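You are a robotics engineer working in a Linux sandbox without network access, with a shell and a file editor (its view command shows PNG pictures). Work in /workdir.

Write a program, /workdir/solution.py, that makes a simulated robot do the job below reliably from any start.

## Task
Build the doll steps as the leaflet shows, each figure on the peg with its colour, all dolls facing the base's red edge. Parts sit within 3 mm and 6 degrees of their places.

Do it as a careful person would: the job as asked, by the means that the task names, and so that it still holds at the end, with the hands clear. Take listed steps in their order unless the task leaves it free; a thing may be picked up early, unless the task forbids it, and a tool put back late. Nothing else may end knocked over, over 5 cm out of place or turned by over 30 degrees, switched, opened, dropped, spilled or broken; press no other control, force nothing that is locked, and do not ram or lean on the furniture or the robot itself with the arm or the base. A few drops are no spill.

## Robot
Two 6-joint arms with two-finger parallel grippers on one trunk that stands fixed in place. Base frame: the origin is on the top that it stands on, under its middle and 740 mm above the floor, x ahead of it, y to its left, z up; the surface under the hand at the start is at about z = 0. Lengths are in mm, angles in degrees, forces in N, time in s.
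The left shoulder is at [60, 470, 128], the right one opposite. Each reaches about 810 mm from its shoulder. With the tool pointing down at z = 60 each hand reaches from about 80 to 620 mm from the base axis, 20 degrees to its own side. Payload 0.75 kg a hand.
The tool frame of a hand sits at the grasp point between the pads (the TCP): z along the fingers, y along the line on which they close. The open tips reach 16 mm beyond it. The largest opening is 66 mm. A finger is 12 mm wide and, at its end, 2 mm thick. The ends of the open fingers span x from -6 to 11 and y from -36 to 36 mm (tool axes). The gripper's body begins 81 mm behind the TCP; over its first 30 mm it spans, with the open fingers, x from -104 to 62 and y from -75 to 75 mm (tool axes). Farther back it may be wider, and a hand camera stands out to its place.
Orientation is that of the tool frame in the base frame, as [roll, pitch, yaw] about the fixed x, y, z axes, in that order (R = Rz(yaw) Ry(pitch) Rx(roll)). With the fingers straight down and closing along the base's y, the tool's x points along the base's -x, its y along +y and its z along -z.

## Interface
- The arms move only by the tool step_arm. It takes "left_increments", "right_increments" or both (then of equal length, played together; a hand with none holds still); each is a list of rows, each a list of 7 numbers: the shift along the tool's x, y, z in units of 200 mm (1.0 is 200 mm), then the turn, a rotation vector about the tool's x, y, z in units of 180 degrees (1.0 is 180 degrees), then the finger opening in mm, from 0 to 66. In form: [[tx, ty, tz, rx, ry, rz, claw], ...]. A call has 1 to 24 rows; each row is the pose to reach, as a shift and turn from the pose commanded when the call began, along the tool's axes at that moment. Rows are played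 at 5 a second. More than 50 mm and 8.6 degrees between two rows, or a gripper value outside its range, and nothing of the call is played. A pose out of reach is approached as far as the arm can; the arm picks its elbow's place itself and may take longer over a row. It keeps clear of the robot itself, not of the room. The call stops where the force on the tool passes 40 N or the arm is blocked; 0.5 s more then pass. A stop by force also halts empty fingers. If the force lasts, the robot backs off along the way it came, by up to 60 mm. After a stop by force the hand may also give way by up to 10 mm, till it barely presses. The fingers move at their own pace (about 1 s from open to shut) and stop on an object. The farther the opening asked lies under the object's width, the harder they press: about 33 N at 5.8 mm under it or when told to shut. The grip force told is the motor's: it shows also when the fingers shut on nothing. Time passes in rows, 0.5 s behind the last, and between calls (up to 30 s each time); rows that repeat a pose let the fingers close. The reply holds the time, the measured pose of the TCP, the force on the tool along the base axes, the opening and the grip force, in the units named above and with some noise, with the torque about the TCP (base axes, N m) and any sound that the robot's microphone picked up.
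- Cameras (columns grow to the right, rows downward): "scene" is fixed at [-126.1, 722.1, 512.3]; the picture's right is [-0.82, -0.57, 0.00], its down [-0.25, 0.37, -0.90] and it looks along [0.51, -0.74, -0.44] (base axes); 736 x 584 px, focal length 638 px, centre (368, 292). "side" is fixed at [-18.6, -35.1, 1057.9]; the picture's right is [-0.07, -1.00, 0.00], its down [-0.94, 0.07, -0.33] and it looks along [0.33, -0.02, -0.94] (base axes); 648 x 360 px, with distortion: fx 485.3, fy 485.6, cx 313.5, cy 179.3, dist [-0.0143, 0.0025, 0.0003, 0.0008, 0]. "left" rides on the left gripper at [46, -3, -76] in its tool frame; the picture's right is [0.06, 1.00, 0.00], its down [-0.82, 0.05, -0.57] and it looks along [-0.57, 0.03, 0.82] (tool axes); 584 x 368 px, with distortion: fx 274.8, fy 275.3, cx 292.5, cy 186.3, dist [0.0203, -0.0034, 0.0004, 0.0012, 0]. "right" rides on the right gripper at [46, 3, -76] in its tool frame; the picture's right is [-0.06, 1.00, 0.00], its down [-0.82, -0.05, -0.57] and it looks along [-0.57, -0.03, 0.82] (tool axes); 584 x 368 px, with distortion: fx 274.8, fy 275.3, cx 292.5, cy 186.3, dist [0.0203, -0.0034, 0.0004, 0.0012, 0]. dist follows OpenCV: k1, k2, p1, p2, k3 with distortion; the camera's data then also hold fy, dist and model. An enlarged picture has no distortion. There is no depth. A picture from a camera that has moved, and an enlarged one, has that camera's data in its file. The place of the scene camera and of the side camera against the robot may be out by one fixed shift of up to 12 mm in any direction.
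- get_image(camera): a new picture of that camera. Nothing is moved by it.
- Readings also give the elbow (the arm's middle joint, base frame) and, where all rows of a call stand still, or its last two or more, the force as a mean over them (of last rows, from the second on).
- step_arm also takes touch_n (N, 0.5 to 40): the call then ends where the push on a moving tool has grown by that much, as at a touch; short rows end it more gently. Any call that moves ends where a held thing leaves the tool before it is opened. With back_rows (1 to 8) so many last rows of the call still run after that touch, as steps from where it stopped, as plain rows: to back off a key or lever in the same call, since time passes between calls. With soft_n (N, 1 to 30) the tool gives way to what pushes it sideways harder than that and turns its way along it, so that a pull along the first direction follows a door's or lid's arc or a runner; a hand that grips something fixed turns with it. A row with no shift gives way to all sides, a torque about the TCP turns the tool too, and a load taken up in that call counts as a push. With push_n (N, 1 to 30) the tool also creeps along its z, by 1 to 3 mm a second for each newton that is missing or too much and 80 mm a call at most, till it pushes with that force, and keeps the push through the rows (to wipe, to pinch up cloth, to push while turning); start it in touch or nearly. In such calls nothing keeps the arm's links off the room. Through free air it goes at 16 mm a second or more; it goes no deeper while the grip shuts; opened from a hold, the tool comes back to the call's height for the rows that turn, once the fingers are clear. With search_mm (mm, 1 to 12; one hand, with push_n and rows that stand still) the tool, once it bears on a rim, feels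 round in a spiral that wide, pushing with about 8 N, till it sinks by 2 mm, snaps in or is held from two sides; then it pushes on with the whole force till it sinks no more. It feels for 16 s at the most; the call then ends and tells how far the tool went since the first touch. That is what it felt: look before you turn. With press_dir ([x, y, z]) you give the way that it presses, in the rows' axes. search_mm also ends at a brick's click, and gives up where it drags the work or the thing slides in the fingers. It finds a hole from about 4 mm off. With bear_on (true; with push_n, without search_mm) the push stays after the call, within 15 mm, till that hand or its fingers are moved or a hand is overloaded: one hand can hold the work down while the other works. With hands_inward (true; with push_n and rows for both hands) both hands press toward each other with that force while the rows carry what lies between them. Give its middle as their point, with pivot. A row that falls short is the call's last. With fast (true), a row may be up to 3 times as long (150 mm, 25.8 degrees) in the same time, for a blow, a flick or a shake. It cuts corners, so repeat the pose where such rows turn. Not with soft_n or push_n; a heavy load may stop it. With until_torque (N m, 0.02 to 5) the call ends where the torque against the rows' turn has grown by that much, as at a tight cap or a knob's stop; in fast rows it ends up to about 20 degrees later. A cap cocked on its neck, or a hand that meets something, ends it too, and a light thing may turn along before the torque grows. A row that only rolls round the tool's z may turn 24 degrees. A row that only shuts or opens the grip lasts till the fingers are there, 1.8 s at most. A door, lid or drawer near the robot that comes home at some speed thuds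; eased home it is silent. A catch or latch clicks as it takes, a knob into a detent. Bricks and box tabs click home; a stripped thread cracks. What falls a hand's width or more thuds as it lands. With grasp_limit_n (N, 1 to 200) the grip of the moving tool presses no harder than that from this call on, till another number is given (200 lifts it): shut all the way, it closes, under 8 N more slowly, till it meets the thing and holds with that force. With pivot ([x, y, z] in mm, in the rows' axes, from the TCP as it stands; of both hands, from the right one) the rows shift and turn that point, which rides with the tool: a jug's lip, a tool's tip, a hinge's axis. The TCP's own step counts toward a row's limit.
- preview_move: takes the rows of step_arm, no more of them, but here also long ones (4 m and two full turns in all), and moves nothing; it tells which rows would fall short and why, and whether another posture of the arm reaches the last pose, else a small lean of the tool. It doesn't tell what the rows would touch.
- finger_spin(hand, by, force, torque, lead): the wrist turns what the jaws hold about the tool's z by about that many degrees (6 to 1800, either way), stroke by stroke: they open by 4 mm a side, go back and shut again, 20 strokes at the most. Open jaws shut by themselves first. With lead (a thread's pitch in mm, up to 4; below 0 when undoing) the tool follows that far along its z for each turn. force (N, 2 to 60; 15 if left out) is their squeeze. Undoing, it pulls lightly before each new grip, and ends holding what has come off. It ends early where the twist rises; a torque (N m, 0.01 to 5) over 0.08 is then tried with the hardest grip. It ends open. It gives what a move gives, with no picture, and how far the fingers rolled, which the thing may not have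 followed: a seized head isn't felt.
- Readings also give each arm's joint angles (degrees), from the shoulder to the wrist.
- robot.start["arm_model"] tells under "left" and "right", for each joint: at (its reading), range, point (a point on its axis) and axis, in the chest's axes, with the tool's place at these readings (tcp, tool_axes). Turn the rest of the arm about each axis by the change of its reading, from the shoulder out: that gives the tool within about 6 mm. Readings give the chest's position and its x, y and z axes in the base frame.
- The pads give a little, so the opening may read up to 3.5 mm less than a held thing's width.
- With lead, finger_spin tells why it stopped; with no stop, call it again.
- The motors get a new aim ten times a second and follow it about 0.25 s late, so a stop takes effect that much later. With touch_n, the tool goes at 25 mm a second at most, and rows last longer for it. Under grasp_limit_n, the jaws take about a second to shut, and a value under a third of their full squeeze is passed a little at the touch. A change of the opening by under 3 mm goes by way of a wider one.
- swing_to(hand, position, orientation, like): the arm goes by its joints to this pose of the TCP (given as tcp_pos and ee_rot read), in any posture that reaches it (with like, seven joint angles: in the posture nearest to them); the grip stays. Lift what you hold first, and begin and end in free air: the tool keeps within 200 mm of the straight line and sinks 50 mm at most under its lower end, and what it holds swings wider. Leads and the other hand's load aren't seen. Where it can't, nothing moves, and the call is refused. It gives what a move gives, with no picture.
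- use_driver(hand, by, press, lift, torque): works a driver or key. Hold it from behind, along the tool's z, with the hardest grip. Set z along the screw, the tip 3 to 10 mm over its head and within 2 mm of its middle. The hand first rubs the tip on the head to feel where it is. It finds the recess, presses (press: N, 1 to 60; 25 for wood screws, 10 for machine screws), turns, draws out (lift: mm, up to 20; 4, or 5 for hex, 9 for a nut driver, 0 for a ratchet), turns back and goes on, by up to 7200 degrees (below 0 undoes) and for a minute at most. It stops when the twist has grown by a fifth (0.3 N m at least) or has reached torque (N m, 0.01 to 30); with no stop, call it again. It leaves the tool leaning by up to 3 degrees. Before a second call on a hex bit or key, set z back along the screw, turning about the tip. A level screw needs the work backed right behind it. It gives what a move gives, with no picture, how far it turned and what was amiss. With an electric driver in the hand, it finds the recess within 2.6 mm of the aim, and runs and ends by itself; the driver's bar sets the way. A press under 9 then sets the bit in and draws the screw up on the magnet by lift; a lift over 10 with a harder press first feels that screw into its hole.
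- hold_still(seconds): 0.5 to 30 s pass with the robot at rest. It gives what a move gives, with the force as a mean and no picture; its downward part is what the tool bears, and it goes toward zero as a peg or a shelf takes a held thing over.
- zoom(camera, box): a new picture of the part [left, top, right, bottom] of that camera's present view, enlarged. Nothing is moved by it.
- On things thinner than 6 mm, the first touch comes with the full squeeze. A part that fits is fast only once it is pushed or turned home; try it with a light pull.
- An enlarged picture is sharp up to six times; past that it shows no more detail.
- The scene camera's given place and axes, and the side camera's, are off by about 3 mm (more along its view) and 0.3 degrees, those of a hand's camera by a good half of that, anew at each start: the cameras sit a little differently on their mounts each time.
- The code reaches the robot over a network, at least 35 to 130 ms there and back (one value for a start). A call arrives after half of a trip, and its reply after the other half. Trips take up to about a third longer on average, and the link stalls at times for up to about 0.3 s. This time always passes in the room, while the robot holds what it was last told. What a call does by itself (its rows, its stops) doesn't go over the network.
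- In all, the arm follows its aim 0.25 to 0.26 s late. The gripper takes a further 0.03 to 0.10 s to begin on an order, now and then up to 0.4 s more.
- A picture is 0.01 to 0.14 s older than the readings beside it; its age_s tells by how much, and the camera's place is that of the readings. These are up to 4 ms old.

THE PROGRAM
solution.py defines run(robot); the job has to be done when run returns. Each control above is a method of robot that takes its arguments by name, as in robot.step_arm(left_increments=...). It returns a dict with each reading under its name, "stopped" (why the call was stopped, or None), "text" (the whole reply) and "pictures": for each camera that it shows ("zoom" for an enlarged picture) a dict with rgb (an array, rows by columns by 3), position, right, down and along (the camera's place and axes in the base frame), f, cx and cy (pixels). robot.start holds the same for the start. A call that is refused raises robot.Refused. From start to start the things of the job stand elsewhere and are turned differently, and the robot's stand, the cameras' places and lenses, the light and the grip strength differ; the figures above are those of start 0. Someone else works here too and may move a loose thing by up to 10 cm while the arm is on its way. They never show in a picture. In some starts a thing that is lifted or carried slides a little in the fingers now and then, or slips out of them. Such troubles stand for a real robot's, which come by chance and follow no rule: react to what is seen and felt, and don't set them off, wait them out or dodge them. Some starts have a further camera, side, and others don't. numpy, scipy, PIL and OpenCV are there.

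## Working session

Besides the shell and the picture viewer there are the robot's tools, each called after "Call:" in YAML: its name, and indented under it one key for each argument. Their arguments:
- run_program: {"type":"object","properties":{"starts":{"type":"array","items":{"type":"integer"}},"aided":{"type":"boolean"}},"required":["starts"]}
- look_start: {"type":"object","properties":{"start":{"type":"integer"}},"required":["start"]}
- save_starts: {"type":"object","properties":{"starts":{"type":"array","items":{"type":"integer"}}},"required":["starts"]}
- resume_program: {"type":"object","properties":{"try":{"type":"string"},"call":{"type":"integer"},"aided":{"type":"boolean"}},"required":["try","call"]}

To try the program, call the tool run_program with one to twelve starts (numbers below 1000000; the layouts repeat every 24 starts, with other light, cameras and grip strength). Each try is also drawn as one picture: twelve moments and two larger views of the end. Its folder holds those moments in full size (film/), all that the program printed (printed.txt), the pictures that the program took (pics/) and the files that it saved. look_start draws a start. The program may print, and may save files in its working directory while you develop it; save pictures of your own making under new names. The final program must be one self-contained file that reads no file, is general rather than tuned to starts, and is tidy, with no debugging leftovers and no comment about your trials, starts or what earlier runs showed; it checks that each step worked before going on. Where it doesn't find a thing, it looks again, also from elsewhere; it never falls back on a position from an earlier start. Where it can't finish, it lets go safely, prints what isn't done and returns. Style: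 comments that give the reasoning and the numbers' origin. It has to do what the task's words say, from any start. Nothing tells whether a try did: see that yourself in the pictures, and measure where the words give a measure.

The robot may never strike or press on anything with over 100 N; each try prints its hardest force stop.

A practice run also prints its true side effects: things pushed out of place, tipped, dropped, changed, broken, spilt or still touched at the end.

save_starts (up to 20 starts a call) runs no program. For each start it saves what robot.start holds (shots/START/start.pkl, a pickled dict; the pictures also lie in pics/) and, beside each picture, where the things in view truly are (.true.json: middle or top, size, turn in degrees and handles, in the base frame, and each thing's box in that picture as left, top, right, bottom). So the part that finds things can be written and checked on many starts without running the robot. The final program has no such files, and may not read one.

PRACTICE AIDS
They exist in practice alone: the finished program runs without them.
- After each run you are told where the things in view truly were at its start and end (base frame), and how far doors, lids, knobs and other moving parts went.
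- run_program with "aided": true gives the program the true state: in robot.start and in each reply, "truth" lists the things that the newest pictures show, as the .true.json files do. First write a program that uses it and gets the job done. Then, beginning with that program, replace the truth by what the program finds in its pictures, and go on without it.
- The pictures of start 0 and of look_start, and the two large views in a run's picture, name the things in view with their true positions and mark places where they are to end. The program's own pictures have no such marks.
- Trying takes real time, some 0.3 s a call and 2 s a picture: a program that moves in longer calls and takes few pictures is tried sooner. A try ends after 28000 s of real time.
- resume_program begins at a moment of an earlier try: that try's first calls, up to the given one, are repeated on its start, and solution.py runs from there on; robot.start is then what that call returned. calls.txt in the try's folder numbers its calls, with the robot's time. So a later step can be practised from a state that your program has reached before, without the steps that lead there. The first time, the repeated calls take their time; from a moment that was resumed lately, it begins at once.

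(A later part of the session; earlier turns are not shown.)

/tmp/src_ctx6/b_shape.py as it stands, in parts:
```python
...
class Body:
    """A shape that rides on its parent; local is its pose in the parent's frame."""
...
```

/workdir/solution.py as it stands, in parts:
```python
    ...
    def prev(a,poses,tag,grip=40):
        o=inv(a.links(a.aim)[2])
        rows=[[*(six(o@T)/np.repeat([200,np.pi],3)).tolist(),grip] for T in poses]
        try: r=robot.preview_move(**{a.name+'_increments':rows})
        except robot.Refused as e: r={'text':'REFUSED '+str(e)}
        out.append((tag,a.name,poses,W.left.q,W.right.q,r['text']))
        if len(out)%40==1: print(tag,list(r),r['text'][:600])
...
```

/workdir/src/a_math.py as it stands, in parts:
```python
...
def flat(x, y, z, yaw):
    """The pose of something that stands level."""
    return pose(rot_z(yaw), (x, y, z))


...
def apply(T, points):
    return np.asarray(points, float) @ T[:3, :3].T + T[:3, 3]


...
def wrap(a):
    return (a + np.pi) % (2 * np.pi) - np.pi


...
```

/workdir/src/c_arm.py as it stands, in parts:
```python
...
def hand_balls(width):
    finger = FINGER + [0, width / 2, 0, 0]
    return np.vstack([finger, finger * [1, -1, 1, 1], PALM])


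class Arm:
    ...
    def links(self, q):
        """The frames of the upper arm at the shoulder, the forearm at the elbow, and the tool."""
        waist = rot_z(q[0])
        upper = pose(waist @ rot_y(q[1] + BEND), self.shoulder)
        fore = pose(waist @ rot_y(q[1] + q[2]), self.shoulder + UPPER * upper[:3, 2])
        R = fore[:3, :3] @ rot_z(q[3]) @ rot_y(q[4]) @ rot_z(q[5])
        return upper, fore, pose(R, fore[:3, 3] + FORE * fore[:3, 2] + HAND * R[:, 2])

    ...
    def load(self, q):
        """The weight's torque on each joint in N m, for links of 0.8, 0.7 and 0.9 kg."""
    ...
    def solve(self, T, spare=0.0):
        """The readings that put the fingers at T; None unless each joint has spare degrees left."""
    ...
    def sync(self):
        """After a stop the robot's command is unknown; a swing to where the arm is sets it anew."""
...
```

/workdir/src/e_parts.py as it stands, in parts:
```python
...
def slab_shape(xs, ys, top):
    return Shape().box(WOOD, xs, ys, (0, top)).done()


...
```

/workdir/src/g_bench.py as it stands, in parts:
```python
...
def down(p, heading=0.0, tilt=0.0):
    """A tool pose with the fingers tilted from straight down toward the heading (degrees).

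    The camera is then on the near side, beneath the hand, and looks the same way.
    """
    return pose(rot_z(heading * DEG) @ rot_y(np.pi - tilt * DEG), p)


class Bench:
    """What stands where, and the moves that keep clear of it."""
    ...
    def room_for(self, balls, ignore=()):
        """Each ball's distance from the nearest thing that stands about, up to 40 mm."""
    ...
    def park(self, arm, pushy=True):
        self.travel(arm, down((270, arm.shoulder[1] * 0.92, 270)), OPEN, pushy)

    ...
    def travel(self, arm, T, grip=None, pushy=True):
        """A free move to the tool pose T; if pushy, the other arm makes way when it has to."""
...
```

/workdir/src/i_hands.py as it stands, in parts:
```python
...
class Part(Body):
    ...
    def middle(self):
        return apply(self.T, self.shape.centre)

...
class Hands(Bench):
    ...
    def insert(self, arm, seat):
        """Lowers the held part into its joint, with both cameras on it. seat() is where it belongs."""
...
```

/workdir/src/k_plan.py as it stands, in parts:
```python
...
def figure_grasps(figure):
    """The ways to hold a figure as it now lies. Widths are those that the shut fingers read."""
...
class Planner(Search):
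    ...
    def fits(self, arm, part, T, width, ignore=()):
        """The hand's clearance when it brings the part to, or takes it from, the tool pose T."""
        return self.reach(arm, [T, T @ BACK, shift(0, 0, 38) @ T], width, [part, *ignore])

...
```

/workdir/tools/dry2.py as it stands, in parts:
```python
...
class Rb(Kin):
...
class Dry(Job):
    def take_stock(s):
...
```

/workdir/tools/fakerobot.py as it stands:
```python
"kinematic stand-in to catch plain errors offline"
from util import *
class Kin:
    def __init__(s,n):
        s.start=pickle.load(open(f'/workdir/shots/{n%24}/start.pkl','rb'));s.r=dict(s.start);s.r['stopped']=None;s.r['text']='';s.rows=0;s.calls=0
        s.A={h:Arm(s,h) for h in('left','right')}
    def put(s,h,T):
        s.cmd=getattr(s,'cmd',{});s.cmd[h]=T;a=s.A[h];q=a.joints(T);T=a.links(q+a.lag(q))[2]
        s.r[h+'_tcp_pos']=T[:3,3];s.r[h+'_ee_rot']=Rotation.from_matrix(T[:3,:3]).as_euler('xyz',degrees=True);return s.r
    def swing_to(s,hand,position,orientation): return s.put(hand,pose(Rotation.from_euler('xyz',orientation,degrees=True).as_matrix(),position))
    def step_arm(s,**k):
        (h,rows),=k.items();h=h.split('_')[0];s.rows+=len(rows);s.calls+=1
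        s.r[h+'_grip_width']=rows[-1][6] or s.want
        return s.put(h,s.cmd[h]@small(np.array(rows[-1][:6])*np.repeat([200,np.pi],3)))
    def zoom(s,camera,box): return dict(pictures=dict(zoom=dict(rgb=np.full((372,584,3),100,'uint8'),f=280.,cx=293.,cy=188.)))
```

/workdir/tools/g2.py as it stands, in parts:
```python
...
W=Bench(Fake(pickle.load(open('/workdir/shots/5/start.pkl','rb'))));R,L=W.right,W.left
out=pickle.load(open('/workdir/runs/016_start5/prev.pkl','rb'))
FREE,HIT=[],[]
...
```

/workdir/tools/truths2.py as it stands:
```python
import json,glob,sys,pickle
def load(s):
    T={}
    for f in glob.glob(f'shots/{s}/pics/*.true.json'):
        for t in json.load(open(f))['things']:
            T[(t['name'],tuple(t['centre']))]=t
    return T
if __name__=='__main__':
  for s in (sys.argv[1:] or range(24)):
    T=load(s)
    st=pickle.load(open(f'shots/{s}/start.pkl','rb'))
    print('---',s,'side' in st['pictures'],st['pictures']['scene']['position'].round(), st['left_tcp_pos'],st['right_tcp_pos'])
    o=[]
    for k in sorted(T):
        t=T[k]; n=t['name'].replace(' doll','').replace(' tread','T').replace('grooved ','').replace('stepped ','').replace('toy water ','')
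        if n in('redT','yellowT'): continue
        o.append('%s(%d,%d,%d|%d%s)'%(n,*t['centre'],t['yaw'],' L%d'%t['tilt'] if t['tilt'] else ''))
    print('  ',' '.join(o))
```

```bash
cd /workdir; cat tools/ts6.py tools/p2.sh; ls /tmp/sv*.pkl | wc -l; ls shots | wc -l; cat src/d_sight.py src/e_parts.py
```

```text
from ts import *
for n in map(int,sys.argv[1:]):
    W,V,truth,_=pickle.load(open(f'/tmp/sv{n}.pkl','rb'))
    for v in V: v.rgb=v.rgb.astype('float32');v.gain=W.eyes.gain[v.arm]
    W.figures={k:W.figures[k] for k in FIGURES.values()};L=[];j_search.TRACE=lambda *a:L.append(a);t=time.time()
    for k,p in W.figures.items(): p.shape=shape_of(p.name)
    W.find(list(W.figures.values()),V);S={a[1]:a for a in L if a[0]=='found'};o=[]
    for p in W.figures.values():
        a=S[p.name];e=np.linalg.norm(a[2]-truth[p.name][0]);tl=truth[p.name][1]
        o.append('%s %.1f/%.1f e%.0f%s%s'%(p.name[:3],a[4],a[4]/(a[5]+1e-9),e,' t%.0f/%.0f'%(a[3],tl) if tl or a[3]>1 else '',' <<<<<' if e>10 else ''))
    print(n,'%.0fs'%(time.time()-t),' | '.join(o))
#!/bin/bash
# run a script on the recorded starts, two at a time
cd /workdir/tools; export OMP_NUM_THREADS=1; (python3 $1 24 26 29 31 > /tmp/a.txt 2>&1 &  python3 $1 32 37 38 45 > /tmp/b.txt 2>&1; wait); cat /tmp/a.txt /tmp/b.txt
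8
24
from b_shape import *


class View:
    """One picture. mount is the camera's pose on the hand, a Body, that carries it."""

    def __init__(self, picture, hand, mount):
        self.rgb = np.asarray(picture["rgb"], np.float32)
        self.f, self.c = picture["f"], np.array([picture["cx"], picture["cy"]]) - 0.5
        self.size = np.array(self.rgb.shape[1::-1])
        self.hand, self.mount = hand, mount
        self.free, self.gain = np.ones(self.rgb.shape[:2], bool), np.ones(3)

    def brighten(self, gain):
        self.rgb, self.gain = self.rgb * gain, self.gain * gain

    @property
    def camera(self):
        return self.hand.T @ self.mount

    def hide(self, points):
        """Leaves the outline of these points (camera frame) out of every search."""
        outline = np.clip(self.project(points), -5000, 5000)
        mask = self.free.astype(np.uint8)
        cv2.fillConvexPoly(mask, cv2.convexHull(np.rint(outline).astype(np.int32)), 0)
        self.free = mask > 0

    def project(self, X):
        """Points in the camera's frame to pixels."""
        return self.f * X[..., :2] / np.maximum(X[..., 2:], 1e-6) + self.c

    def rays(self, pixels):
        xy = (pixels - self.c) / self.f
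        return unit(np.concatenate([xy, np.ones_like(xy[..., :1])], -1))

    def usable(self, pixels):
        at = np.rint(np.clip(pixels, 0, self.size - 1)).astype(int)
        return np.all((pixels > 1) & (pixels < self.size - 2), -1) & self.free[at[..., 1], at[..., 0]]

    def sample(self, pixels):
        return cv2.remap(self.rgb, pixels.astype(np.float32), None, cv2.INTER_LINEAR,
                         borderMode=cv2.BORDER_REPLICATE)


def chroma(rgb):
    """Colour without brightness: red against green, and yellow against blue."""
    r, g, b = rgb[..., 0], rgb[..., 1], rgb[..., 2]
    return np.stack([r - g, (r + g - 2 * b) / 1.732], -1) / (np.maximum(np.maximum(r, g), b) + 20)[..., None]


COLOURS = np.zeros((19, 3)) + 128
COLOURS[WOOD:] = [(180, 122, 85), (232, 182, 116), (150, 150, 150), (180, 40, 33), (42, 108, 58), (245, 192, 28),
                  (210, 92, 20), (225, 218, 215), (236, 106, 166), (43, 72, 172), (100, 50, 148), (50, 43, 41),
                  (188, 202, 226), (230, 180, 140), (150, 95, 55), (200, 155, 90), (50, 43, 41), (50, 43, 41)]
TINT = chroma(COLOURS)


def likeness(view, rgb, paint, floor, width):
    """From floor to 1, whether a colour can be that paint. Gloss pales a paint but keeps its hue."""
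    # A channel at the top of the camera's range may truly be as bright as the paint would have it.
    clipped = rgb > 245 * view.gain
    light = np.where(clipped, 10, rgb / COLOURS[paint]).min(1, keepdims=True)
    seen, tint = chroma(np.maximum(rgb, clipped * light * COLOURS[paint])), TINT[paint]
    strength = np.clip(np.sum(seen * tint, -1) / (np.sum(tint * tint, -1) + 1e-9), 0.6, 1.2)
    miss = np.sum((seen - strength[..., None] * tint) ** 2, -1)
    return np.where((paint == NOTHING) | (paint >= HEAD), 0.8, floor + (1 - floor) * np.exp(-miss / (2 * width ** 2)))


def visible_edges(view, body, scene, spacing):
    """The body's edge points that should show in the view, about spacing pixels apart.

    Gives the points (body frame), their pixels, the edge's normal in the picture, and the
    paints behind and ahead along that normal.
    """
    camera = view.camera
    to_camera = inv(camera) @ body.T
    points, along = body.shape.edges(inv(to_camera)[:3, 3])
    X = apply(to_camera, points)
    pixels = view.project(X)
    run = view.project(X + 0.1 * along @ to_camera[:3, :3].T) - pixels
    # The golden ratio thins the points evenly, however long an edge looks.
    keep = (np.arange(len(X)) * 0.618034 % 1 < np.linalg.norm(run, axis=1) * 10 / spacing)
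    low, high = body.shape.vague
    keep &= (X[:, 2] > 15) & view.usable(pixels) & ((points[:, 2] <= low) | (points[:, 2] >= high))
    points, pixels, depth = points[keep], pixels[keep], np.linalg.norm(X[keep], axis=1)
    normal = unit(run[keep][:, ::-1] * [1, -1])
    # Four rays across the edge: it has to be in front, part two different surfaces, and
    # have no other edge within two pixels that would blur into it.
    across = pixels + np.array([-1.4, -0.3, 0.3, 1.4])[:, None, None] * normal
    t, paint, face = cast(scene, camera[:3, 3], view.rays(across.reshape(-1, 2)) @ camera[:3, :3].T)
    t, paint, face = np.minimum(t, 1e4).reshape(4, -1), paint.reshape(4, -1), face.reshape(4, -1, 3)

    def alike(a, b, step):
        smooth = (np.sum(face[a] * face[b], 1) > 0.75) & (abs(t[a] - t[b]) < step * depth / view.f)
        return (paint[a] == paint[b]) & (smooth | (paint[a] == NOTHING))

    good = abs(np.minimum(t[1], t[2]) - depth) < 0.5 + 4 * depth / view.f
    good &= ~alike(1, 2, 8) & alike(0, 1, 20) & alike(2, 3, 20)
    return points[good], pixels[good], normal[good], paint[1, good], paint[2, good]


def edge_peaks(view, shape, pixels, normal, behind, ahead, reach):
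    """For each edge point, the weight of a real edge at each half pixel along its normal."""
    offsets = np.arange(-2 * reach - 12, 2 * reach + 13) / 2
    line = pixels[:, None] + offsets[:, None] * normal[:, None]
    sideways = (normal[:, ::-1] * [1, -1])[:, None]
    # The mean of five parallel lines quiets the grain of the felt and of the camera.
    rgb = sum(view.sample(line + k * sideways) for k in (-2.4, -1.2, 0, 1.2, 2.4)) / 5
    change = np.linalg.norm(rgb[:, 12:-8] - rgb[:, 8:-12], axis=2)
    top = (change[:, 1:-1] > change[:, :-2]) & (change[:, 1:-1] >= change[:, 2:])
    i, j = np.nonzero(top & view.usable(line[:, 11:-11]))
    j = j + 1
    low, mid, high = change[i, j - 1], change[i, j], change[i, j + 1]
    where = j + 0.5 * (low - high) / (low - 2 * mid + high)

    def beside(steps):
        return rgb[i, np.clip(j + 10 + steps, 0, len(offsets) - 1)]

    contrast = mid / (np.linalg.norm(beside(-4) + beside(4), axis=1) / 2 + 40)
    weight = contrast ** 3 / (contrast ** 3 + 0.15 ** 3)
    # At its very outline a glossy thing mirrors the room, so its paint may show only farther in.
    # The round figures also take on the colours of what they stand on.
    leeway = (0.1, 0.13) if shape.boxes else (0.25, 0.2)
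    for sign, paint in ((-1, behind[i]), (1, ahead[i])):
        near, far = (likeness(view, beside(steps * sign), paint, *leeway) for steps in (4, 12))
        weight *= np.maximum(near, 0.8 * far)
    # Where a line crosses many edges, finding one of them says little.
    weight /= np.maximum(np.bincount(i, weight, len(pixels)) / (1 + reach / 15), 1)[i]
    table = np.zeros((2,) + change.shape)
    table[0, i, j], table[1, i, j] = weight, weight * (where / 2 - reach - 1)
    return table


def best_match(table, J, start, sigma, tries, rng):
    """The change of the unknowns (in units of their spread) that lays the edges on the peaks.

    J gives each edge point's shift in pixels per unit. From several random guesses, each
    point is drawn to the peaks near it, with "near" narrowing from round to round.
    """
    count, width = table.shape[1:]
    rows, reach = np.arange(count), (width - 1) / 4
    x = np.vstack([np.zeros(len(start)), rng.normal(size=(tries - 1, len(start))) - start])
    outer = (J[:, :, None] * J[:, None, :]).reshape(count, -1)
    for blur in sigma:
        mass, moment = gaussian_filter1d(table, 2 * blur, axis=2, mode="constant") * (5 * blur)
        # Neighbouring points share their errors (light, blur), so each counts for less.
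        trust = 1 / (4 * blur * blur)
        for _ in range(3):
            moved = x @ J.T
            at = np.clip(np.rint(2 * (moved + reach)).astype(int), 0, width - 1)
            near = mass[rows, at] * (abs(moved) < reach + 1)
            weight = trust * near / (near + 0.15)
            target = moment[rows, at] / (mass[rows, at] + 1e-9)
            H = (weight @ outer).reshape(-1, len(start), len(start)) + np.eye(len(start))
            x = np.linalg.solve(H, ((weight * target) @ J - start)[..., None])[..., 0]
        score = np.log1p(near / 0.15).sum(1) - np.sum((x + start) ** 2, 1)
        order = np.argsort(-score)[:max(6, len(x) // 2)]
        x, H, near = x[order], H[order], near[order]
    return x[0], H[0], near[0]


class Fit:
    """How well the pictures bore the model out: for each body, seen is the number of its edge
    points that should show and support the share of them found."""

    def __init__(self, tracked, owner, near, state, root, covariance):
        self.seen = {b: int(np.sum(owner == k)) for k, b in enumerate(tracked)}
        self.support = {b: np.sum(near[owner == k] > 0.15) / max(self.seen[b], 1) for k, b in enumerate(tracked)}
        self.found = np.sum(near > 0.15) / (len(near) + 10)
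        self.score = np.log1p(near / 0.15).sum() - state @ state
        self.change = (root @ state).reshape(-1, 6)
        self.covariance = root @ covariance @ root.T

    def shows(self, body, share, points=20):
        return self.seen.get(body, 0) >= points and self.support[body] >= share


def fit(views, free, tracked, scene, wide=True):
    """Moves the free bodies, and all that rides on them, till the tracked ones' edges match.

    free gives each body's doubt(); the hands that carry the cameras may be among them.
    The scene holds whatever can hide an edge.
    """
    rng = np.random.default_rng(0)
    start = [b.local for b in free]
    root = block_diag(*free.values())
    root = root[:, root.any(0)]
    state = np.zeros(root.shape[1])
    for stage in range(0 if wide else 1, 4):
        found, rows, owner = [], [], []
        for view in views:
            camera = view.camera
            for k, body in enumerate(tracked):
                if not in_sight(view, body):
                    continue
                points, pixels, normal, *paints = visible_edges(view, body, scene, 6 if stage else 9)
                if not len(points):
                    continue
                X = apply(inv(camera) @ body.T, points)
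                pull = np.c_[normal, -np.sum(normal * X[:, :2], 1) / X[:, 2]] * view.f / X[:, 2:]
                J = np.zeros((len(X), len(root)))
                for n, node in enumerate(free):
                    sign = body.rides_on(node) - view.hand.rides_on(node)
                    if sign:
                        to_node = inv(node.T) @ camera
                        g = pull @ to_node[:3, :3].T
                        J[:, 6 * n:6 * n + 6] = sign * np.c_[g, np.cross(apply(to_node, X), g)]
                found.append((view, body.shape, pixels, normal, *paints))
                rows.append(J @ root)
                owner += [k] * len(X)
        near, H = np.zeros(0), np.eye(len(state))
        if not found:
            break
        J = np.vstack(rows)
        doubt = np.percentile(np.linalg.norm(J, axis=1), 85)
        reach = int(np.clip(2.5 * doubt, 5, 70)) if stage == 0 else (int(np.clip(doubt, 5, 9)), 4, 3)[stage - 1]
        table = np.concatenate([edge_peaks(*f, reach) for f in found], 1)
        blurs = [b for b in (12, 7, 4, 2.4, 1.4, 0.8) if b <= max(reach / 3, 0.8)]
        step, H, near = best_match(table, J, state, blurs, (48, 1, 1, 1)[stage], rng)
        state += step
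        for body, local, change in zip(free, start, (root @ state).reshape(-1, 6)):
            body.local = local @ small(change)
    return Fit(tracked, np.array(owner, int), near, state, root, np.linalg.inv(H))


def in_sight(view, body):
    X = apply(inv(view.camera) @ body.T, body.shape.centre)
    margin = body.shape.radius * 1.6
    return np.all((X[:2] > -view.c / view.f * X[2] - margin)
                  & (X[:2] < (view.size - view.c) / view.f * X[2] + margin))
from d_sight import *

# --------------------------------------------------------------------------------------
# The kit, as measured in enlarged pictures. Each part's frame has its origin in the middle
# of its underside, x to the right as one faces the steps, y to the back and z up.
# --------------------------------------------------------------------------------------
TRAY_TOP, BASE_TOP, GROOVE_FLOOR, SIDE_X = 18.0, 20.0, 12.0, 112.0
STEP_TOPS, STEP_YS, TREAD_TOP, PEG_Y, ARCH_Y = (35.0, 71.0, 107.0), (-54.0, 0.0, 54.0), 8.0, -6.0, 16.5
# A doll's head is a ball, with hair beyond HAIRLINE from the nose, and spots (azimuth, height, radius).
HEAD_Z, HEAD_RADIUS, HAIRLINE = 50.0, 9.6, 68.5 * DEG
SPOTS = ((-23.3, 50.9, 1.15), (23.3, 50.9, 1.15), (0, 53.9, 0.8), (0, 46.1, 1.1))
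TREADS = {"green tread": (GREEN, {YELLOW: -84, BLUE: -28, PINK: 28, WHITE: 84}),
          "yellow tread": (YELLOW, {PURPLE: -66, GREEN: 0, ORANGE: 66}),
          "red tread": (RED, {RED: -66, GREY: 0, BLACK: 66})}

FIGURES = {"blue": BLUE, "purple": PURPLE, "pink": PINK, "orange": ORANGE, "yellow": YELLOW, "grey": GREY,
           "green": GREEN, "white": WHITE, "red": RED, "black": BLACK}
# Where the tray's racks hold the parts, in the tray's frame.
RACKS = {"first side": (185, 92, 18), "second side": (240, 92, 18), "green tread": (-295, 66, 27),
         "yellow tread": (-295, -102, 27), "red tread": (-295, -18, 27), "arch": (-295, 145.3, 29)}


def tray_shape():
    s = Shape().box(WOOD, (-429, 429), (-142, 178.5), (0, TRAY_TOP - 0.5))
    s.box(FELT, (-423.7, 423.7), (-136.7, 173.2), (TRAY_TOP - 1, TRAY_TOP))
    for k in (-1, 1):
        for x in (185, 240):
            s.box(WOOD, (x + 5 * k, x + 13 * k), (42, 142), (TRAY_TOP, TRAY_TOP + 9))
        for y in (66, -18, -102):
            s.box(WOOD, (-295 + 66 * k, -295 + 74 * k), (y - 21, y + 19), (TRAY_TOP, TRAY_TOP + 9))
        s.box(WOOD, (-295 + 100 * k, -295 + 124 * k), (133.3, 157.3), (TRAY_TOP, TRAY_TOP + 11))
    return s.done()


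def base_shape():
    s = Shape().box(RED, (-128, 128), (-93, -82.7), (0, BASE_TOP))
    s.box(WOOD, (-128, 128), (-82.7, -81.6), (0, BASE_TOP)).box(WOOD, (-128, 128), (81.6, 93), (0, BASE_TOP))
    s.box(WOOD, (-107, 107), (-81.6, 81.6), (0, BASE_TOP))
    for k in (-1, 1):
        s.box(WOOD, (107 * k, 117 * k), (-81.6, 81.6), (0, GROOVE_FLOOR))
        s.box(WOOD, (117 * k, 128 * k), (-81.6, 81.6), (0, BASE_TOP))
    return s.done()


def side_shape():
    s = Shape()
    for y, top in zip(STEP_YS, STEP_TOPS):
        s.box(PALE, (-4.5, 4.5), (y - 27, y + 27), (0, top))
        s.lathe(0, y + PEG_Y, [(top, 3, PALE), (top + 9, 3, PALE), (top + 12, 1.7, PALE)])
    return s.done()


def tread_shape(paint, discs):
    top = TREAD_TOP
    s = Shape().box(paint, (-124, 124), (-26, 26), (0, top))
    for colour, x in discs.items():
        s.disc(WHITE, x, PEG_Y, top, top + 0.02, 19.5).disc(colour, x, PEG_Y, top + 0.02, top + 0.04, 18)
        s.lathe(x, PEG_Y, [(top, 4, PEG), (top + 5.5, 4, PEG), (top + 8, 2.8, PEG)])
    for x in (-SIDE_X, SIDE_X):
        for y in (PEG_Y, ARCH_Y) if paint == RED else (PEG_Y,):
            s.disc(HOLE, x, y, top, top + 0.02, 3.5)
    return s.done()


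def doll_shape(paint):
    hem = {YELLOW: RED, WHITE: RED, ORANGE: GREEN, PINK: GREEN}.get(paint, YELLOW)
    body = [(0, 14.6, paint), (1.5, 15, hem), (5.5, 15, paint), (10, 14.9, paint), (15, 13.9, paint),
            (20, 12.7, paint), (28, 9, paint), (30, 8.7, paint), (35, 10.3, paint), (40, 9, paint)]
    head = [(HEAD_Z + 9.8 * np.sin(a), 9.8 * np.cos(a), HEAD) for a in np.array([-62, -40, -14, 14, 42, 66, 88]) * DEG]
    if paint in (RED, BLACK):
        head[4:] = [(56.3, 7.4, YELLOW), (59, 7.9, YELLOW), (69, 0.9, YELLOW)]
    # The arms, which the model lacks, hide the outline from the waist to the shoulders.
    return Shape().lathe(0, 0, body + head).done(vague=(25, 41))


def pot_shape():
    # The collar of leaves is lobed, so its outline says nothing.
    return Shape().lathe(0, 0, [
        (0, 12, GREY), (6, 14.6, GREY), (12, 16.7, RED), (16.1, 17, GREY), (19, 16.4, GREY), (26, 12.4, GREY),
        (29.5, 8, GREY), (33.5, 11.7, GREY), (33.5, 9.5, GREEN), (40, 12, GREEN), (46, 13, GREEN),
        (46, 9.4, BROWN), (51, 7.9, BROWN), (60, 1.1, BROWN)]).done(vague=(27, 49))


def arch_line(angle):
    """The middle of the arch's band, which is half an ellipse."""
    return np.array([SIDE_X * np.cos(angle), 0, 29.5 + 64 * np.sin(angle)])


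def arch_shape():
    s = Shape()
    for x in (-SIDE_X, SIDE_X):
        s.box(ORANGE, (x - 10.5, x + 10.5), (-6.5, 6.5), (0, 10))
        s.box(ORANGE, (x - 9, x + 9), (-4, 4), (10, 29.5))
        s.lathe(x, 0, [(-7, 2, PALE), (-5, 3, PALE), (0, 3, PALE)])
    line = [arch_line(a) for a in np.linspace(0, np.pi, 25)]
    for p, q in zip(line, line[1:]):
        half = np.linalg.norm(q - p) / 2 + 0.3
        s.box(ORANGE, (-9, 9), (-4, 4), (-half, half), pose(rot_y(np.arctan2(*(q - p)[::2])), (p + q) / 2))
    return s.done()


def leaflet_shape():
    return Shape().box(WHITE, (-215, 215), (0, 1), (0, 305)).done()


def slab_shape(xs, ys, top):
    return Shape().box(WOOD, xs, ys, (0, top)).done()


def room_shape():
    """The table, the wall behind it, the camera pole and the arms' own feet, in the base frame."""
    s = Shape().box(WOOD, (-100, 900), (-660, 660), (-40, 0)).box(WHITE, (715, 900), (-900, 900), (0, 1000))
    s.disc(BLACK, 0, 0, 0, 1000, 55)
    for y in (-470, 470):
        s.disc(BLACK, 60, y, 0, 16, 105).disc(BLACK, 60, y, 16, 170, 58)
    return s.done()


def guard_shape():
    """Where the robot's own guard stops a hand: round the arms' feet and by the trunk (from preview_move)."""
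    s = Shape().box(BLACK, (-200, 10), (-300, 300), (0, 1000))
    for y in (-470, 470):
        s.lathe(60, y, [(0, 116, BLACK), (80, 116, BLACK), (111, 56, BLACK)])
    return s.done()
```

```bash
cd /workdir/tools; cat > /tmp/q.py <<'E'
import sys;sys.path.insert(0,'/workdir/tools')
from dry2 import *
for n,name in((5,'yellow doll'),(0,'red doll')):
    rb=Rb(n);j=Dry(rb);j.n=n;j.take_stock()
    p=[f for f in j.figures.values() if f.name==name][0]
    print(n,name,p.middle.round(),p.T[2,2], [(f.name,f.middle.round()) for f in j.figures.values() if f is not p and np.linalg.norm(f.middle-p.middle)<120])
    res=[]
    for g in figure_grasps(p):
        T=p.T@flat(0,0,0,g.spin)@g.T
        for arm in j.arms:
            r=j.fits(arm,p,T,g.opening)
            if r>-100:
                balls=arm.balls(arm.solve(T),g.opening)
                who=[(b.name,round(float(j.room_for(balls,[x for x in [j.room,j.guard,*j.things] if x is not b]).min()),1)) for b in [j.room,j.guard,*j.things] if b is not p]
                res.append((r,arm.name,round(g.cost,1),sorted(who,key=lambda w:w[1])[:2],T[:3,2].round(2)))
    print(len(res))
    for r in sorted(res,key=lambda r:-r[0])[:8]: print(r)
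E
python3 /tmp/q.py; python3 truths2.py 0 5
```

```text
Traceback (most recent call last):
  File "/tmp/q.py", line 4, in <module>
    rb=Rb(n);j=Dry(rb);j.n=n;j.take_stock()
                             ~~~~~~~~~~~~^^
  File "/workdir/tools/dry2.py", line 25, in take_stock
    s.things.append(Body('leaflet',leaflet_shape(),shift(-200,212,0)@pose(rot_x(-33*DEG)),s.tray));s.overview(False)
                                                                                                   ~~~~~~~~~~^^^^^^^
  File "/workdir/src/j_search.py", line 37, in overview
    self.park(self.other(arm))
    ~~~~~~~~~^^^^^^^^^^^^^^^^^
  File "/workdir/src/g_bench.py", line 133, in park
    self.travel(arm, down((270, arm.shoulder[1] * 0.92, 270)), OPEN, pushy)
    ~~~~~~~~~~~^^^^^^^^^^^^^^^^^^^^^^^^^^^^^^^^^^^^^^^^^^^^^^^^^^^^^^^^^^^^
  File "/workdir/src/g_bench.py", line 164, in travel
    arm.follow([*path, goal], grip)
    ~~~~~~~~~~^^^^^^^^^^^^^^^^^^^^^
  File "/workdir/src/c_arm.py", line 178, in follow
    self.play(aims, grip)
    ~~~~~~~~~^^^^^^^^^^^^
  File "/workdir/src/c_arm.py", line 152, in play
    reply = self.take(self.robot.step_arm(**{self.name + "_increments": rows}))
                      ~~~~~~~~~~~~~~~~~~~^^^^^^^^^^^^^^^^^^^^^^^^^^^^^^^^^^^^^
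  File "/workdir/tools/fakerobot.py", line 14, in step_arm
    return s.put(h,s.cmd[h]@small(np.array(rows[-1][:6])*np.repeat([200,np.pi],3)))
                   ^^^^^
AttributeError: 'Rb' object has no attribute 'cmd'
Traceback (most recent call last):
  File "/workdir/tools/truths2.py", line 11, in <module>
    st=pickle.load(open(f'shots/{s}/start.pkl','rb'))
                   ~~~~^^^^^^^^^^^^^^^^^^^^^^^^^^^^^
FileNotFoundError: [Errno 2] No such file or directory: 'shots/0/start.pkl'
```

```bash
cd /workdir/tools; sed -i 's/j.n=n;j.take_stock()/j.n=n;[a.sync() for a in j.arms];j.take_stock()/' /tmp/q.py; python3 /tmp/q.py; cd ..; python3 tools/truths2.py 0 5
```

```text
5 yellow doll [ 139. -359.   30.] 1.0 [('orange doll', array([ 129., -291.,   30.]))]
71
(np.float64(-1.0721904052186204), 'right', 1.1, [('guard', 1.9), ('room', 13.3)], array([-0.25, -0.15, -0.96]))
(np.float64(-2.376251376365744), 'right', 2.0, [('guard', -0.4), ('orange doll', 23.4)], array([ 0.01, -0.54, -0.84]))
(np.float64(-3.0557954069622184), 'right', 0.8, [('guard', -0.8), ('room', 23.8)], array([-0.52, -0.15, -0.84]))
(np.float64(-3.4377931176197762), 'right', 1.2, [('guard', -0.4), ('room', 24.1)], array([ 0.01, -0.42, -0.91]))
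(np.float64(-4.428128220605814), 'right', 0.0, [('guard', -1.4), ('room', 23.8)], array([-0.41, -0.12, -0.91]))
(np.float64(-6.268708609171853), 'right', 3.2, [('guard', -3.8), ('orange doll', 14.7)], array([ 0.18, -0.64, -0.74]))
(np.float64(-6.780668717006179), 'right', 1.9, [('guard', -4.1), ('room', 20.7)], array([-0.67, -0.01, -0.74]))
(np.float64(-6.997620239867501), 'right', 2.0, [('guard', -4.0), ('room', 20.0)], array([ 0.01, -0.29, -0.96]))
0 red doll [ 187. -462.   34.] 1.0 []
67
(np.float64(-9.330402360342447), 'right', 2.0, [('guard', -6.6), ('room', 20.7)], array([-0.38,  0.19, -0.91]))
(np.float64(-9.609166402208075), 'right', 1.0, [('guard', -6.8), ('room', 20.6)], array([-0.35, -0.24, -0.91]))
(np.float64(-12.720910572724861), 'right', 2.8, [('guard', -9.7), ('room', 9.3)], array([-0.26,  0.13, -0.96]))
(np.float64(-13.087721968376627), 'right', 1.8, [('guard', -10.1), ('room', 9.7)], array([-0.24, -0.16, -0.96]))
(np.float64(-13.345500126428533), 'right', 4.0, [('guard', -12.1), ('room', 17.4)], array([-0.5 ,  0.44, -0.74]))
(np.float64(-13.574991729354068), 'right', 2.5, [('guard', -12.2), ('room', 17.3)], array([-0.44, -0.5 , -0.74]))
(np.float64(-13.787476461628756), 'right', 3.0, [('guard', -11.1), ('room', 17.8)], array([-0.41,  0.36, -0.84]))
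(np.float64(-14.011603499608242), 'right', 1.6, [('guard', -11.2), ('room', 17.7)], array([-0.36, -0.41, -0.84]))
--- 0 True [-126.  722.  512.] [342.3, 81.8, 232.1] [293.0, -198.5, 299.5]
   black(130,-149,35|120) blue(248,-283,48|-171) green(157,-197,12|64 L98) greenT(411,298,35|-90) base(342,3,28|-90) orange(509,26,48|-141) pink(465,-418,48|-117) purple(319,-422,48|-26) red(187,-462,35|-176) side(432,-238,78|-90) side(433,-183,78|-90) pot(124,-231,13|-96 L104) white(148,-77,30|142) yellow(185,59,30|30)
--- 5 True [ 384. -960.  367.] [345.4, 68.9, 232.8] [284.5, -209.9, 305.5]
   black(403,-417,53|-83) blue(227,-471,30|-23) green(156,-178,30|-171) greenT(395,293,35|-90) base(205,-23,28|175) orange(129,-291,30|96) pink(324,-474,30|125) purple(538,-90,30|92) red(493,-346,53|126) side(421,-242,78|-90) side(421,-187,78|-90) pot(423,-305,48|-90) white(507,-292,48|-63) yellow(139,-359,30|106)
```

```bash
cd /workdir; cat solution.py; ls; ls -d */ | head -40; ls runs 2>/dev/null | tail; 
```

```text
import sys;sys.path[:0]=['/workdir/tools','/workdir/src']
from util import *
from g_bench import *
def run(robot):
    W=Bench(robot);rng=np.random.default_rng(1);out=[]
    W.fog=[Body("fog", slab_shape((150, 700), (-660, 660), 150), np.eye(4))]
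    for a in W.arms: a.sync()
    def prev(a,poses,tag,grip=40):
        o=inv(a.links(a.aim)[2])
        rows=[[*(six(o@T)/np.repeat([200,np.pi],3)).tolist(),grip] for T in poses]
        try: r=robot.preview_move(**{a.name+'_increments':rows})
        except robot.Refused as e: r={'text':'REFUSED '+str(e)}
        out.append((tag,a.name,poses,W.left.q,W.right.q,r['text']))
        if len(out)%40==1: print(tag,list(r),r['text'][:600])
    W.park(W.left);W.travel(W.right,down((300,-470,230)),40);R,L=W.right,W.left
    n=0
    while n<120:
        d=rng.uniform(130,260);an=rng.uniform(-60,90)*DEG;p=R.shoulder*[1,1,0]+[d*np.cos(an),d*np.sin(an),rng.uniform(15,60)]
        T=down(p,rng.uniform(-180,180),rng.choice([0,25,25,45,52]))@flat(0,0,0,np.pi*(rng.uniform()<.3))
        A=shift(90*np.cos(an),90*np.sin(an),90)@T;P=[between(A,T,s) for s in np.linspace(0,1,22)]
        Q=[R.solve(X) for X in P]
        if any(q is None for q in Q) or abs(Q[0][5]-R.q[5])>150*DEG or np.max(abs(np.diff(Q,axis=0)))>.3: continue
        n+=1;prev(R,[R.links((R.q+Q[0])/2)[2]]+P,'foot')
    W.travel(R,down((250,-200,260)),40);n=0
    while n<40:
        an=rng.uniform(-100,0)*DEG;u=np.array([np.cos(an),np.sin(an),0]);T=down(60*u+[0,0,rng.uniform(30,350)],rng.uniform(-180,180),rng.choice([0,25,45]))
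        A=shift(*200*u)@T;P=[between(A,T,s) for s in np.linspace(0,1,22)];Q=[R.solve(X) for X in P]
        if any(q is None for q in Q) or abs(Q[0][5]-R.q[5])>150*DEG or np.max(abs(np.diff(Q,axis=0)))>.3: continue
        n+=1;prev(R,[R.links((R.q+Q[0])/2)[2]]+P,'pole')
    W.travel(R,down((300,-260,300)),40)
    for tl,roll in((80,90),(50,0),(20,0)):
        W.travel(L,down((300,20,260),-70,tl)@flat(0,0,0,roll*DEG),40);n=0
        while n<30:
            T=down(np.array([300,20,260])+rng.normal(0,[25,10,25])+[0,-20,0],rng.uniform(-180,180),rng.choice([10,25,45]))
            A=shift(0,-130,0)@T@shift(0,0,-60);P=[between(A,T,s) for s in np.linspace(0,1,22)];Q=[R.solve(X) for X in P]
            if any(q is None for q in Q) or abs(Q[0][5]-R.q[5])>150*DEG or np.max(abs(np.diff(Q,axis=0)))>.3: continue
            n+=1;prev(R,[R.links((R.q+Q[0])/2)[2]]+P,'arms')
    pickle.dump(out,open('prev.pkl','wb'))
pics
runs
shots
solution.py
src
src_old
start0
tools
view
pics/
runs/
shots/
src/
src_old/
start0/
tools/
view/
013_start4
014_start14
014_start22
014_start38
014_start46
015_start0
015_start14
015_start18
015_start5
016_start5
```

```bash
cd /workdir/tools; cat > /tmp/q2.py <<'E'
import sys;sys.path.insert(0,'/workdir/tools')
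from util import *
from g_bench import *
import re
out=pickle.load(open('/workdir/runs/016_start5/prev.pkl','rb'))
foot=np.array([60,-470,0])
k=0
for tag,name,poses,ql,qr,text in out:
    if tag!='foot': continue
    k+=1
    if k<4: print(text[:700],'\n')
    m=re.search(r'[Rr]ows? (\d+)',text)
    short='short' in text
    first=int(m.group(1)) if m and short else None
    def d(T):
        p=T[:3,3]-foot; b=hand_balls(40); P=apply(T,b[:,:3])-foot
        r=np.hypot(P[:,0],P[:,1])-b[:,3]
        low=P[:,2]-b[:,3]<80
        return np.hypot(p[0],p[1]),p[2],(r[low].min() if low.any() else 999),np.degrees(np.arctan2(p[1],p[0]))
    if first: print('SHORT at',first,np.round(d(poses[first-1])),np.round(d(poses[first-2])),text[-150:].replace('\n','|') if k<30 else '')
    else: print('ok      ',np.round(d(poses[-1]))) if d(poses[-1])[2]<135 else None
E
python3 /tmp/q2.py
```

```text
every row is in reach 

ok       [197.  21. 116.  83.]
every row is in reach 

every row is in reach 

SHORT at 21 [149.  62. 105.  68.] [153.  67. 110.  68.]  mm and 0.0 degrees; no clear posture reaches the last pose from here; it does with the tool turned by [-29.0, -2.0, 9.0] degrees about the base axes)
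SHORT at 18 [152.  69. 118.  37.] [157.  73. 122.  37.] 8, 19, 20, 21, 22, 23 (row 18: the arm would meet the robot's body; short by 5.0 mm and 0.0 degrees; no clear posture reaches the last pose from here)
SHORT at 20 [170.  31. 110.  65.] [175.  35. 112.  65.] mm and 0.0 degrees; no clear posture reaches the last pose from here; it does with the tool turned by [-12.0, 24.0, 13.0] degrees about the base axes)
SHORT at 21 [173.  28. 108.   3.] [177.  33. 113.   3.] 0 mm and 0.0 degrees; no clear posture reaches the last pose from here; it does with the tool turned by [-1.0, 14.0, 4.0] degrees about the base axes)
ok       [163.  27. 118. -49.]
SHORT at 19 [174.  46. 114. -17.] [178.  51. 118. -17.] m and 0.0 degrees; no clear posture reaches the last pose from here; it does with the tool turned by [-10.0, 25.0, -13.0] degrees about the base axes)
SHORT at 19 [237.  36. 181.  15.] [241.  40. 191.  15.]  mm and 0.0 degrees; no clear posture reaches the last pose from here; it does with the tool turned by [-9.0, 11.0, -4.0] degrees about the base axes)
SHORT at 22 [152.  55. 106.  16.] [156.  59. 118.  16.] mm and 0.0 degrees; no clear posture reaches the last pose from here; it does with the tool turned by [-5.0, 18.0, -24.0] degrees about the base axes)
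SHORT at 20 [159.  36. 109.  50.] [163.  41. 113.  50.]  mm and 0.0 degrees; no clear posture reaches the last pose from here; it does with the tool turned by [-7.0, 6.0, -12.0] degrees about the base axes)
SHORT at 23 [181.  43. 127.  86.] [185.  47. 131.  86.] mm and 0.0 degrees; no clear posture reaches the last pose from here; it does with the tool turned by [-13.0, -5.0, -4.0] degrees about the base axes)
ok       [170.  57. 130.  -1.]
SHORT at 22 [181.  36. 109.  36.] [185.  41. 113.  36.]  mm and 0.0 degrees; no clear posture reaches the last pose from here; it does with the tool turned by [-7.0, 6.0, -12.0] degrees about the base axes)
SHORT at 20 [145.  72. 112.  14.] [149.  76. 117.  14.] t: row 20, 21, 22, 23 (row 20: the arm would meet the robot's body; short by 6.0 mm and 0.0 degrees; no clear posture reaches the last pose from here)
SHORT at 23 [163.  58. 106. -49.] [167.  63. 120. -49.] 0 mm and 0.0 degrees; no clear posture reaches the last pose from here; it does with the tool turned by [-4.0, 15.0, 0.0] degrees about the base axes)
SHORT at 17 [176.  48. 128.  83.] [181.  52. 133.  83.] m and 0.0 degrees; no clear posture reaches the last pose from here; it does with the tool turned by [-21.0, -1.0, -21.0] degrees about the base axes)
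SHORT at 23 [166.  17. 119. -40.] [170.  21. 123. -40.] 0 mm and 0.0 degrees; no clear posture reaches the last pose from here; it does with the tool turned by [-5.0, 14.0, 0.0] degrees about the base axes)
SHORT at 22 [146.  31. 116.  30.] [151.  35. 120.  30.] 
SHORT at 2 [231. 133. 999.  79.] [239. 180. 999.  40.] 
SHORT at 21 [147.  53. 106.  85.] [151.  57. 110.  85.] 
ok       [228.  22. 135. -50.]
SHORT at 2 [272. 134. 999.  82.] [250. 168. 999.  37.] 
SHORT at 22 [142.  21. 109.  36.] [146.  26. 113.  36.] 
ok       [165.  51. 125.  26.]
ok       [212.  26. 128. -30.]
ok       [192.  43. 132.  -2.]
SHORT at 2 [225. 114. 999. -46.] [238. 170. 999. -23.] 
SHORT at 22 [174.  31. 113.  17.] [179.  35. 117.  17.] 
ok       [177.  24. 114.  72.]
ok       [251.  21. 131.  71.]
SHORT at 20 [146.  62. 118. -35.] [150.  66. 123. -35.] 
ok       [172.  58. 135.  82.]
SHORT at 19 [156.  70. 108. -47.] [160.  74. 123. -47.] 
ok       [232.  39. 117.  -6.]
SHORT at 22 [170.  37. 115.  88.] [174.  41. 118.  88.] 
ok       [161.  50. 134. -55.]
SHORT at 16 [181.  49.  82.  -8.] [185.  53.  85.  -8.] 
ok       [195.  20. 101. -54.]
SHORT at 19 [148.  66. 114. -28.] [152.  71. 119. -28.] 
ok       [143.  51. 123.  17.]
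ok       [205.  20. 110.  -4.]
ok       [224.  37. 127. -40.]
SHORT at 20 [153.  62. 113. -39.] [157.  66. 124. -39.] 
SHORT at 2 [255. 146. 999.  74.] [248. 184. 999.  37.] 
SHORT at 22 [141.  53. 108.  66.] [146.  57. 112.  66.] 
SHORT at 2 [237. 134. 999.  41.] [242. 181. 999.  20.] 
ok       [187.  26. 112. -53.]
SHORT at 23 [170.  50. 109. -54.] [174.  54. 114. -54.] 
SHORT at 18 [159.  74. 121. -26.] [163.  78. 125. -26.] 
ok       [170.  31. 122.  34.]
```

```bash
cd /workdir; cat > solution.py <<'E'
import sys;sys.path[:0]=['/workdir/tools','/workdir/src']
from util import *
from g_bench import *
import re
def run(robot):
    W=Bench(robot);out=[]
    W.fog=[Body("fog", slab_shape((150, 700), (-660, 660), 150), np.eye(4))]
    for a in W.arms: a.sync()
    def prev(a,poses,grip):
        o=inv(a.links(a.aim)[2])
        rows=[[*(six(o@T)/np.repeat([200,np.pi],3)).tolist(),grip] for T in poses]
        try: return robot.preview_move(**{a.name+'_increments':rows})['text']
        except robot.Refused as e: return 'REFUSED '+str(e)
    W.park(W.left);R=W.right
    for grip in(37,):
      for roll in (0,180):
        W.travel(R,down((280,-470,230),90 if roll==0 else -90,0),grip)
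        for z,tilt,h in product((50,62),(0,12,25,42,55,65),(180,150,120,90,45,0)):
            rs=np.linspace(168,105,22)
            P=[down((60+r,-470,z),h,tilt)@flat(0,0,0,roll*DEG) for r in rs];Q=[R.solve(X) for X in P]
            n=sum(q is not None for q in Q)
            if Q[0] is None: out.append((grip,roll,z,tilt,h,None,0,''));continue
            q0=Q[0].copy();q0[5]=R.q[5]+wrap(q0[5]-R.q[5])
            t=prev(R,[R.links((R.q+q0)/2+[0,-.15,0,0,0,0])[2]]+P,grip)
            out.append((grip,roll,z,tilt,h,P,n,t))
    pickle.dump(out,open('prev.pkl','wb'))
E
```

```text
(no output)
```

Call:
run_program:
  starts: [0]

```text
start 0: the program ran to its end; ended at 24 s after 107 calls; force stops 0; side effects: none; picture: runs/017_start0/film.png
truly, at the start (base frame, mm): grooved base middle [342.0, 3.0, 28.0], turned -90.0 degrees; stepped side middle [433.0, -183.0, 78.0], turned -90.0 degrees; stepped side middle [432.0, -238.0, 78.0], turned -90.0 degrees; green tread middle [411.0, 298.0, 35.0], turned -90.0 degrees; yellow doll middle [185.0, 59.0, 30.0], turned 30.0 degrees; blue doll middle [248.0, -283.0, 48.0], turned -171.0 degrees; pink doll middle [465.0, -418.0, 48.0], turned -117.0 degrees; white doll middle [148.0, -77.0, 30.0], turned 142.0 degrees; yellow tread middle [243.0, 299.0, 35.0], turned -90.0 degrees; purple doll middle [319.0, -422.0, 48.0], turned -26.0 degrees; green doll middle [157.0, -197.0, 12.0], turned 64.0 degrees; orange doll middle [509.0, 26.0, 48.0], turned -141.0 degrees; red tread middle [327.0, 298.0, 35.0], turned -90.0 degrees; red doll middle [187.0, -462.0, 35.0], turned -176.0 degrees; toy water pot middle [124.0, -231.0, 13.0], turned -96.0 degrees; black doll middle [130.0, -149.0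, 35.0], turned 120.0 degrees
truly, at the end (base frame, mm): grooved base middle [342.0, 3.0, 28.0], turned -90.0 degrees; stepped side middle [433.0, -183.0, 78.0], turned -90.0 degrees; stepped side middle [432.0, -238.0, 78.0], turned -90.0 degrees; green tread middle [411.0, 298.0, 35.0], turned -90.0 degrees; yellow doll middle [185.0, 59.0, 30.0], turned 30.0 degrees; blue doll middle [248.0, -283.0, 48.0], turned -171.0 degrees; white doll middle [148.0, -77.0, 30.0], turned 142.0 degrees; yellow tread middle [243.0, 299.0, 35.0], turned -90.0 degrees; purple doll middle [319.0, -422.0, 48.0], turned -26.0 degrees; green doll middle [157.0, -197.0, 12.0], turned 64.0 degrees; orange doll middle [509.0, 26.0, 48.0], turned -141.0 degrees; red tread middle [327.0, 298.0, 35.0], turned -90.0 degrees; red doll middle [187.0, -462.0, 35.0], turned -176.0 degrees; toy water pot middle [124.0, -231.0, 13.0], turned -96.0 degrees; black doll middle [130.0, -149.0, 35.0], turned 120.0 degrees; orange arch middle [490.0, 297.0, 74.0], turned -90.0 degrees
```

```bash
cd /workdir/tools; cat > /tmp/q3.py <<'E'
import sys;sys.path.insert(0,'/workdir/tools')
from util import *
import re
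out=pickle.load(open('/workdir/runs/017_start0/prev.pkl','rb'))
rs=np.linspace(168,105,22);tab={}
for grip,roll,z,tilt,h,P,n,t in out:
    m=re.search(r'\(row (\d+): ([^;]*);',t)
    if P is None: s='   -    '
    elif m: s='%4.0f%s/%3.0f'%(rs[max(int(m.group(1))-3,0)],'b' if 'body' in m.group(2) else '?',rs[n-1]) if int(m.group(1))>2 else ' first  '
    else: s=' all/%3.0f'%rs[n-1]
    tab.setdefault((roll,z,tilt),[]).append(s)
for k,v in tab.items(): print(k,' '.join('%10s'%x for x in v))
print(set(re.search(r'\(row (\d+): ([^;]*);',o[-1]).group(2) for o in out if '(row' in o[-1]))
E
python3 /tmp/q3.py
```

```text
(0, 50, 0)      -       150b/105   153b/105   153b/105   150b/105   129b/105
(0, 50, 12)      -       141b/105   150b/105   153b/105   156b/105   141b/114
(0, 50, 25)      -       132b/105   147b/105   153b/105    first        -    
(0, 50, 42)      -       132b/141   144b/105   153b/105    first        -    
(0, 50, 55)      -          -       138b/105    first        -          -    
(0, 50, 65)      -          -       135b/123    first        -          -    
(0, 62, 0)      -       144b/105   147b/105   147b/105   144b/105   126b/105
(0, 62, 12)      -       138b/105   144b/105   150b/105   150b/105   132b/105
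(0, 62, 25)      -       132b/105   141b/105   153b/105   156b/108   150b/162
(0, 62, 42)      -       132b/129   141b/105   153b/105    first        -    
(0, 62, 55)      -          -       138b/105   153b/105      -          -    
(0, 62, 65)      -          -       135b/111   168b/105      -          -    
(180, 50, 0)   129b/105   147b/105   153b/105   153b/105   150b/105      -    
(180, 50, 12)   123b/105   141b/105   150b/105   153b/105   156b/105      -    
(180, 50, 25)   126b/105   132b/105   147b/105   153b/105    first        -    
(180, 50, 42)   129b/105   135b/105   141b/105   153b/105    first        -    
(180, 50, 55)   129b/105   135b/105   138b/105    first        -          -    
(180, 50, 65)   129b/105   135b/105   135b/105    first        -          -    
(180, 62, 0)   126b/105   144b/105   147b/105   147b/105   144b/105      -    
(180, 62, 12)   123b/105   138b/105   144b/105   150b/105   150b/105      -    
(180, 62, 25)   126b/105   132b/105   141b/105   153b/105   159b/108      -    
(180, 62, 42)   129b/105   135b/105   141b/105   153b/105    first        -    
(180, 62, 55)   129b/105   135b/105   138b/105   153b/105      -          -    
(180, 62, 65)   129b/105   135b/105   135b/105    first        -          -    
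{"the arm would meet the robot's body"}
```

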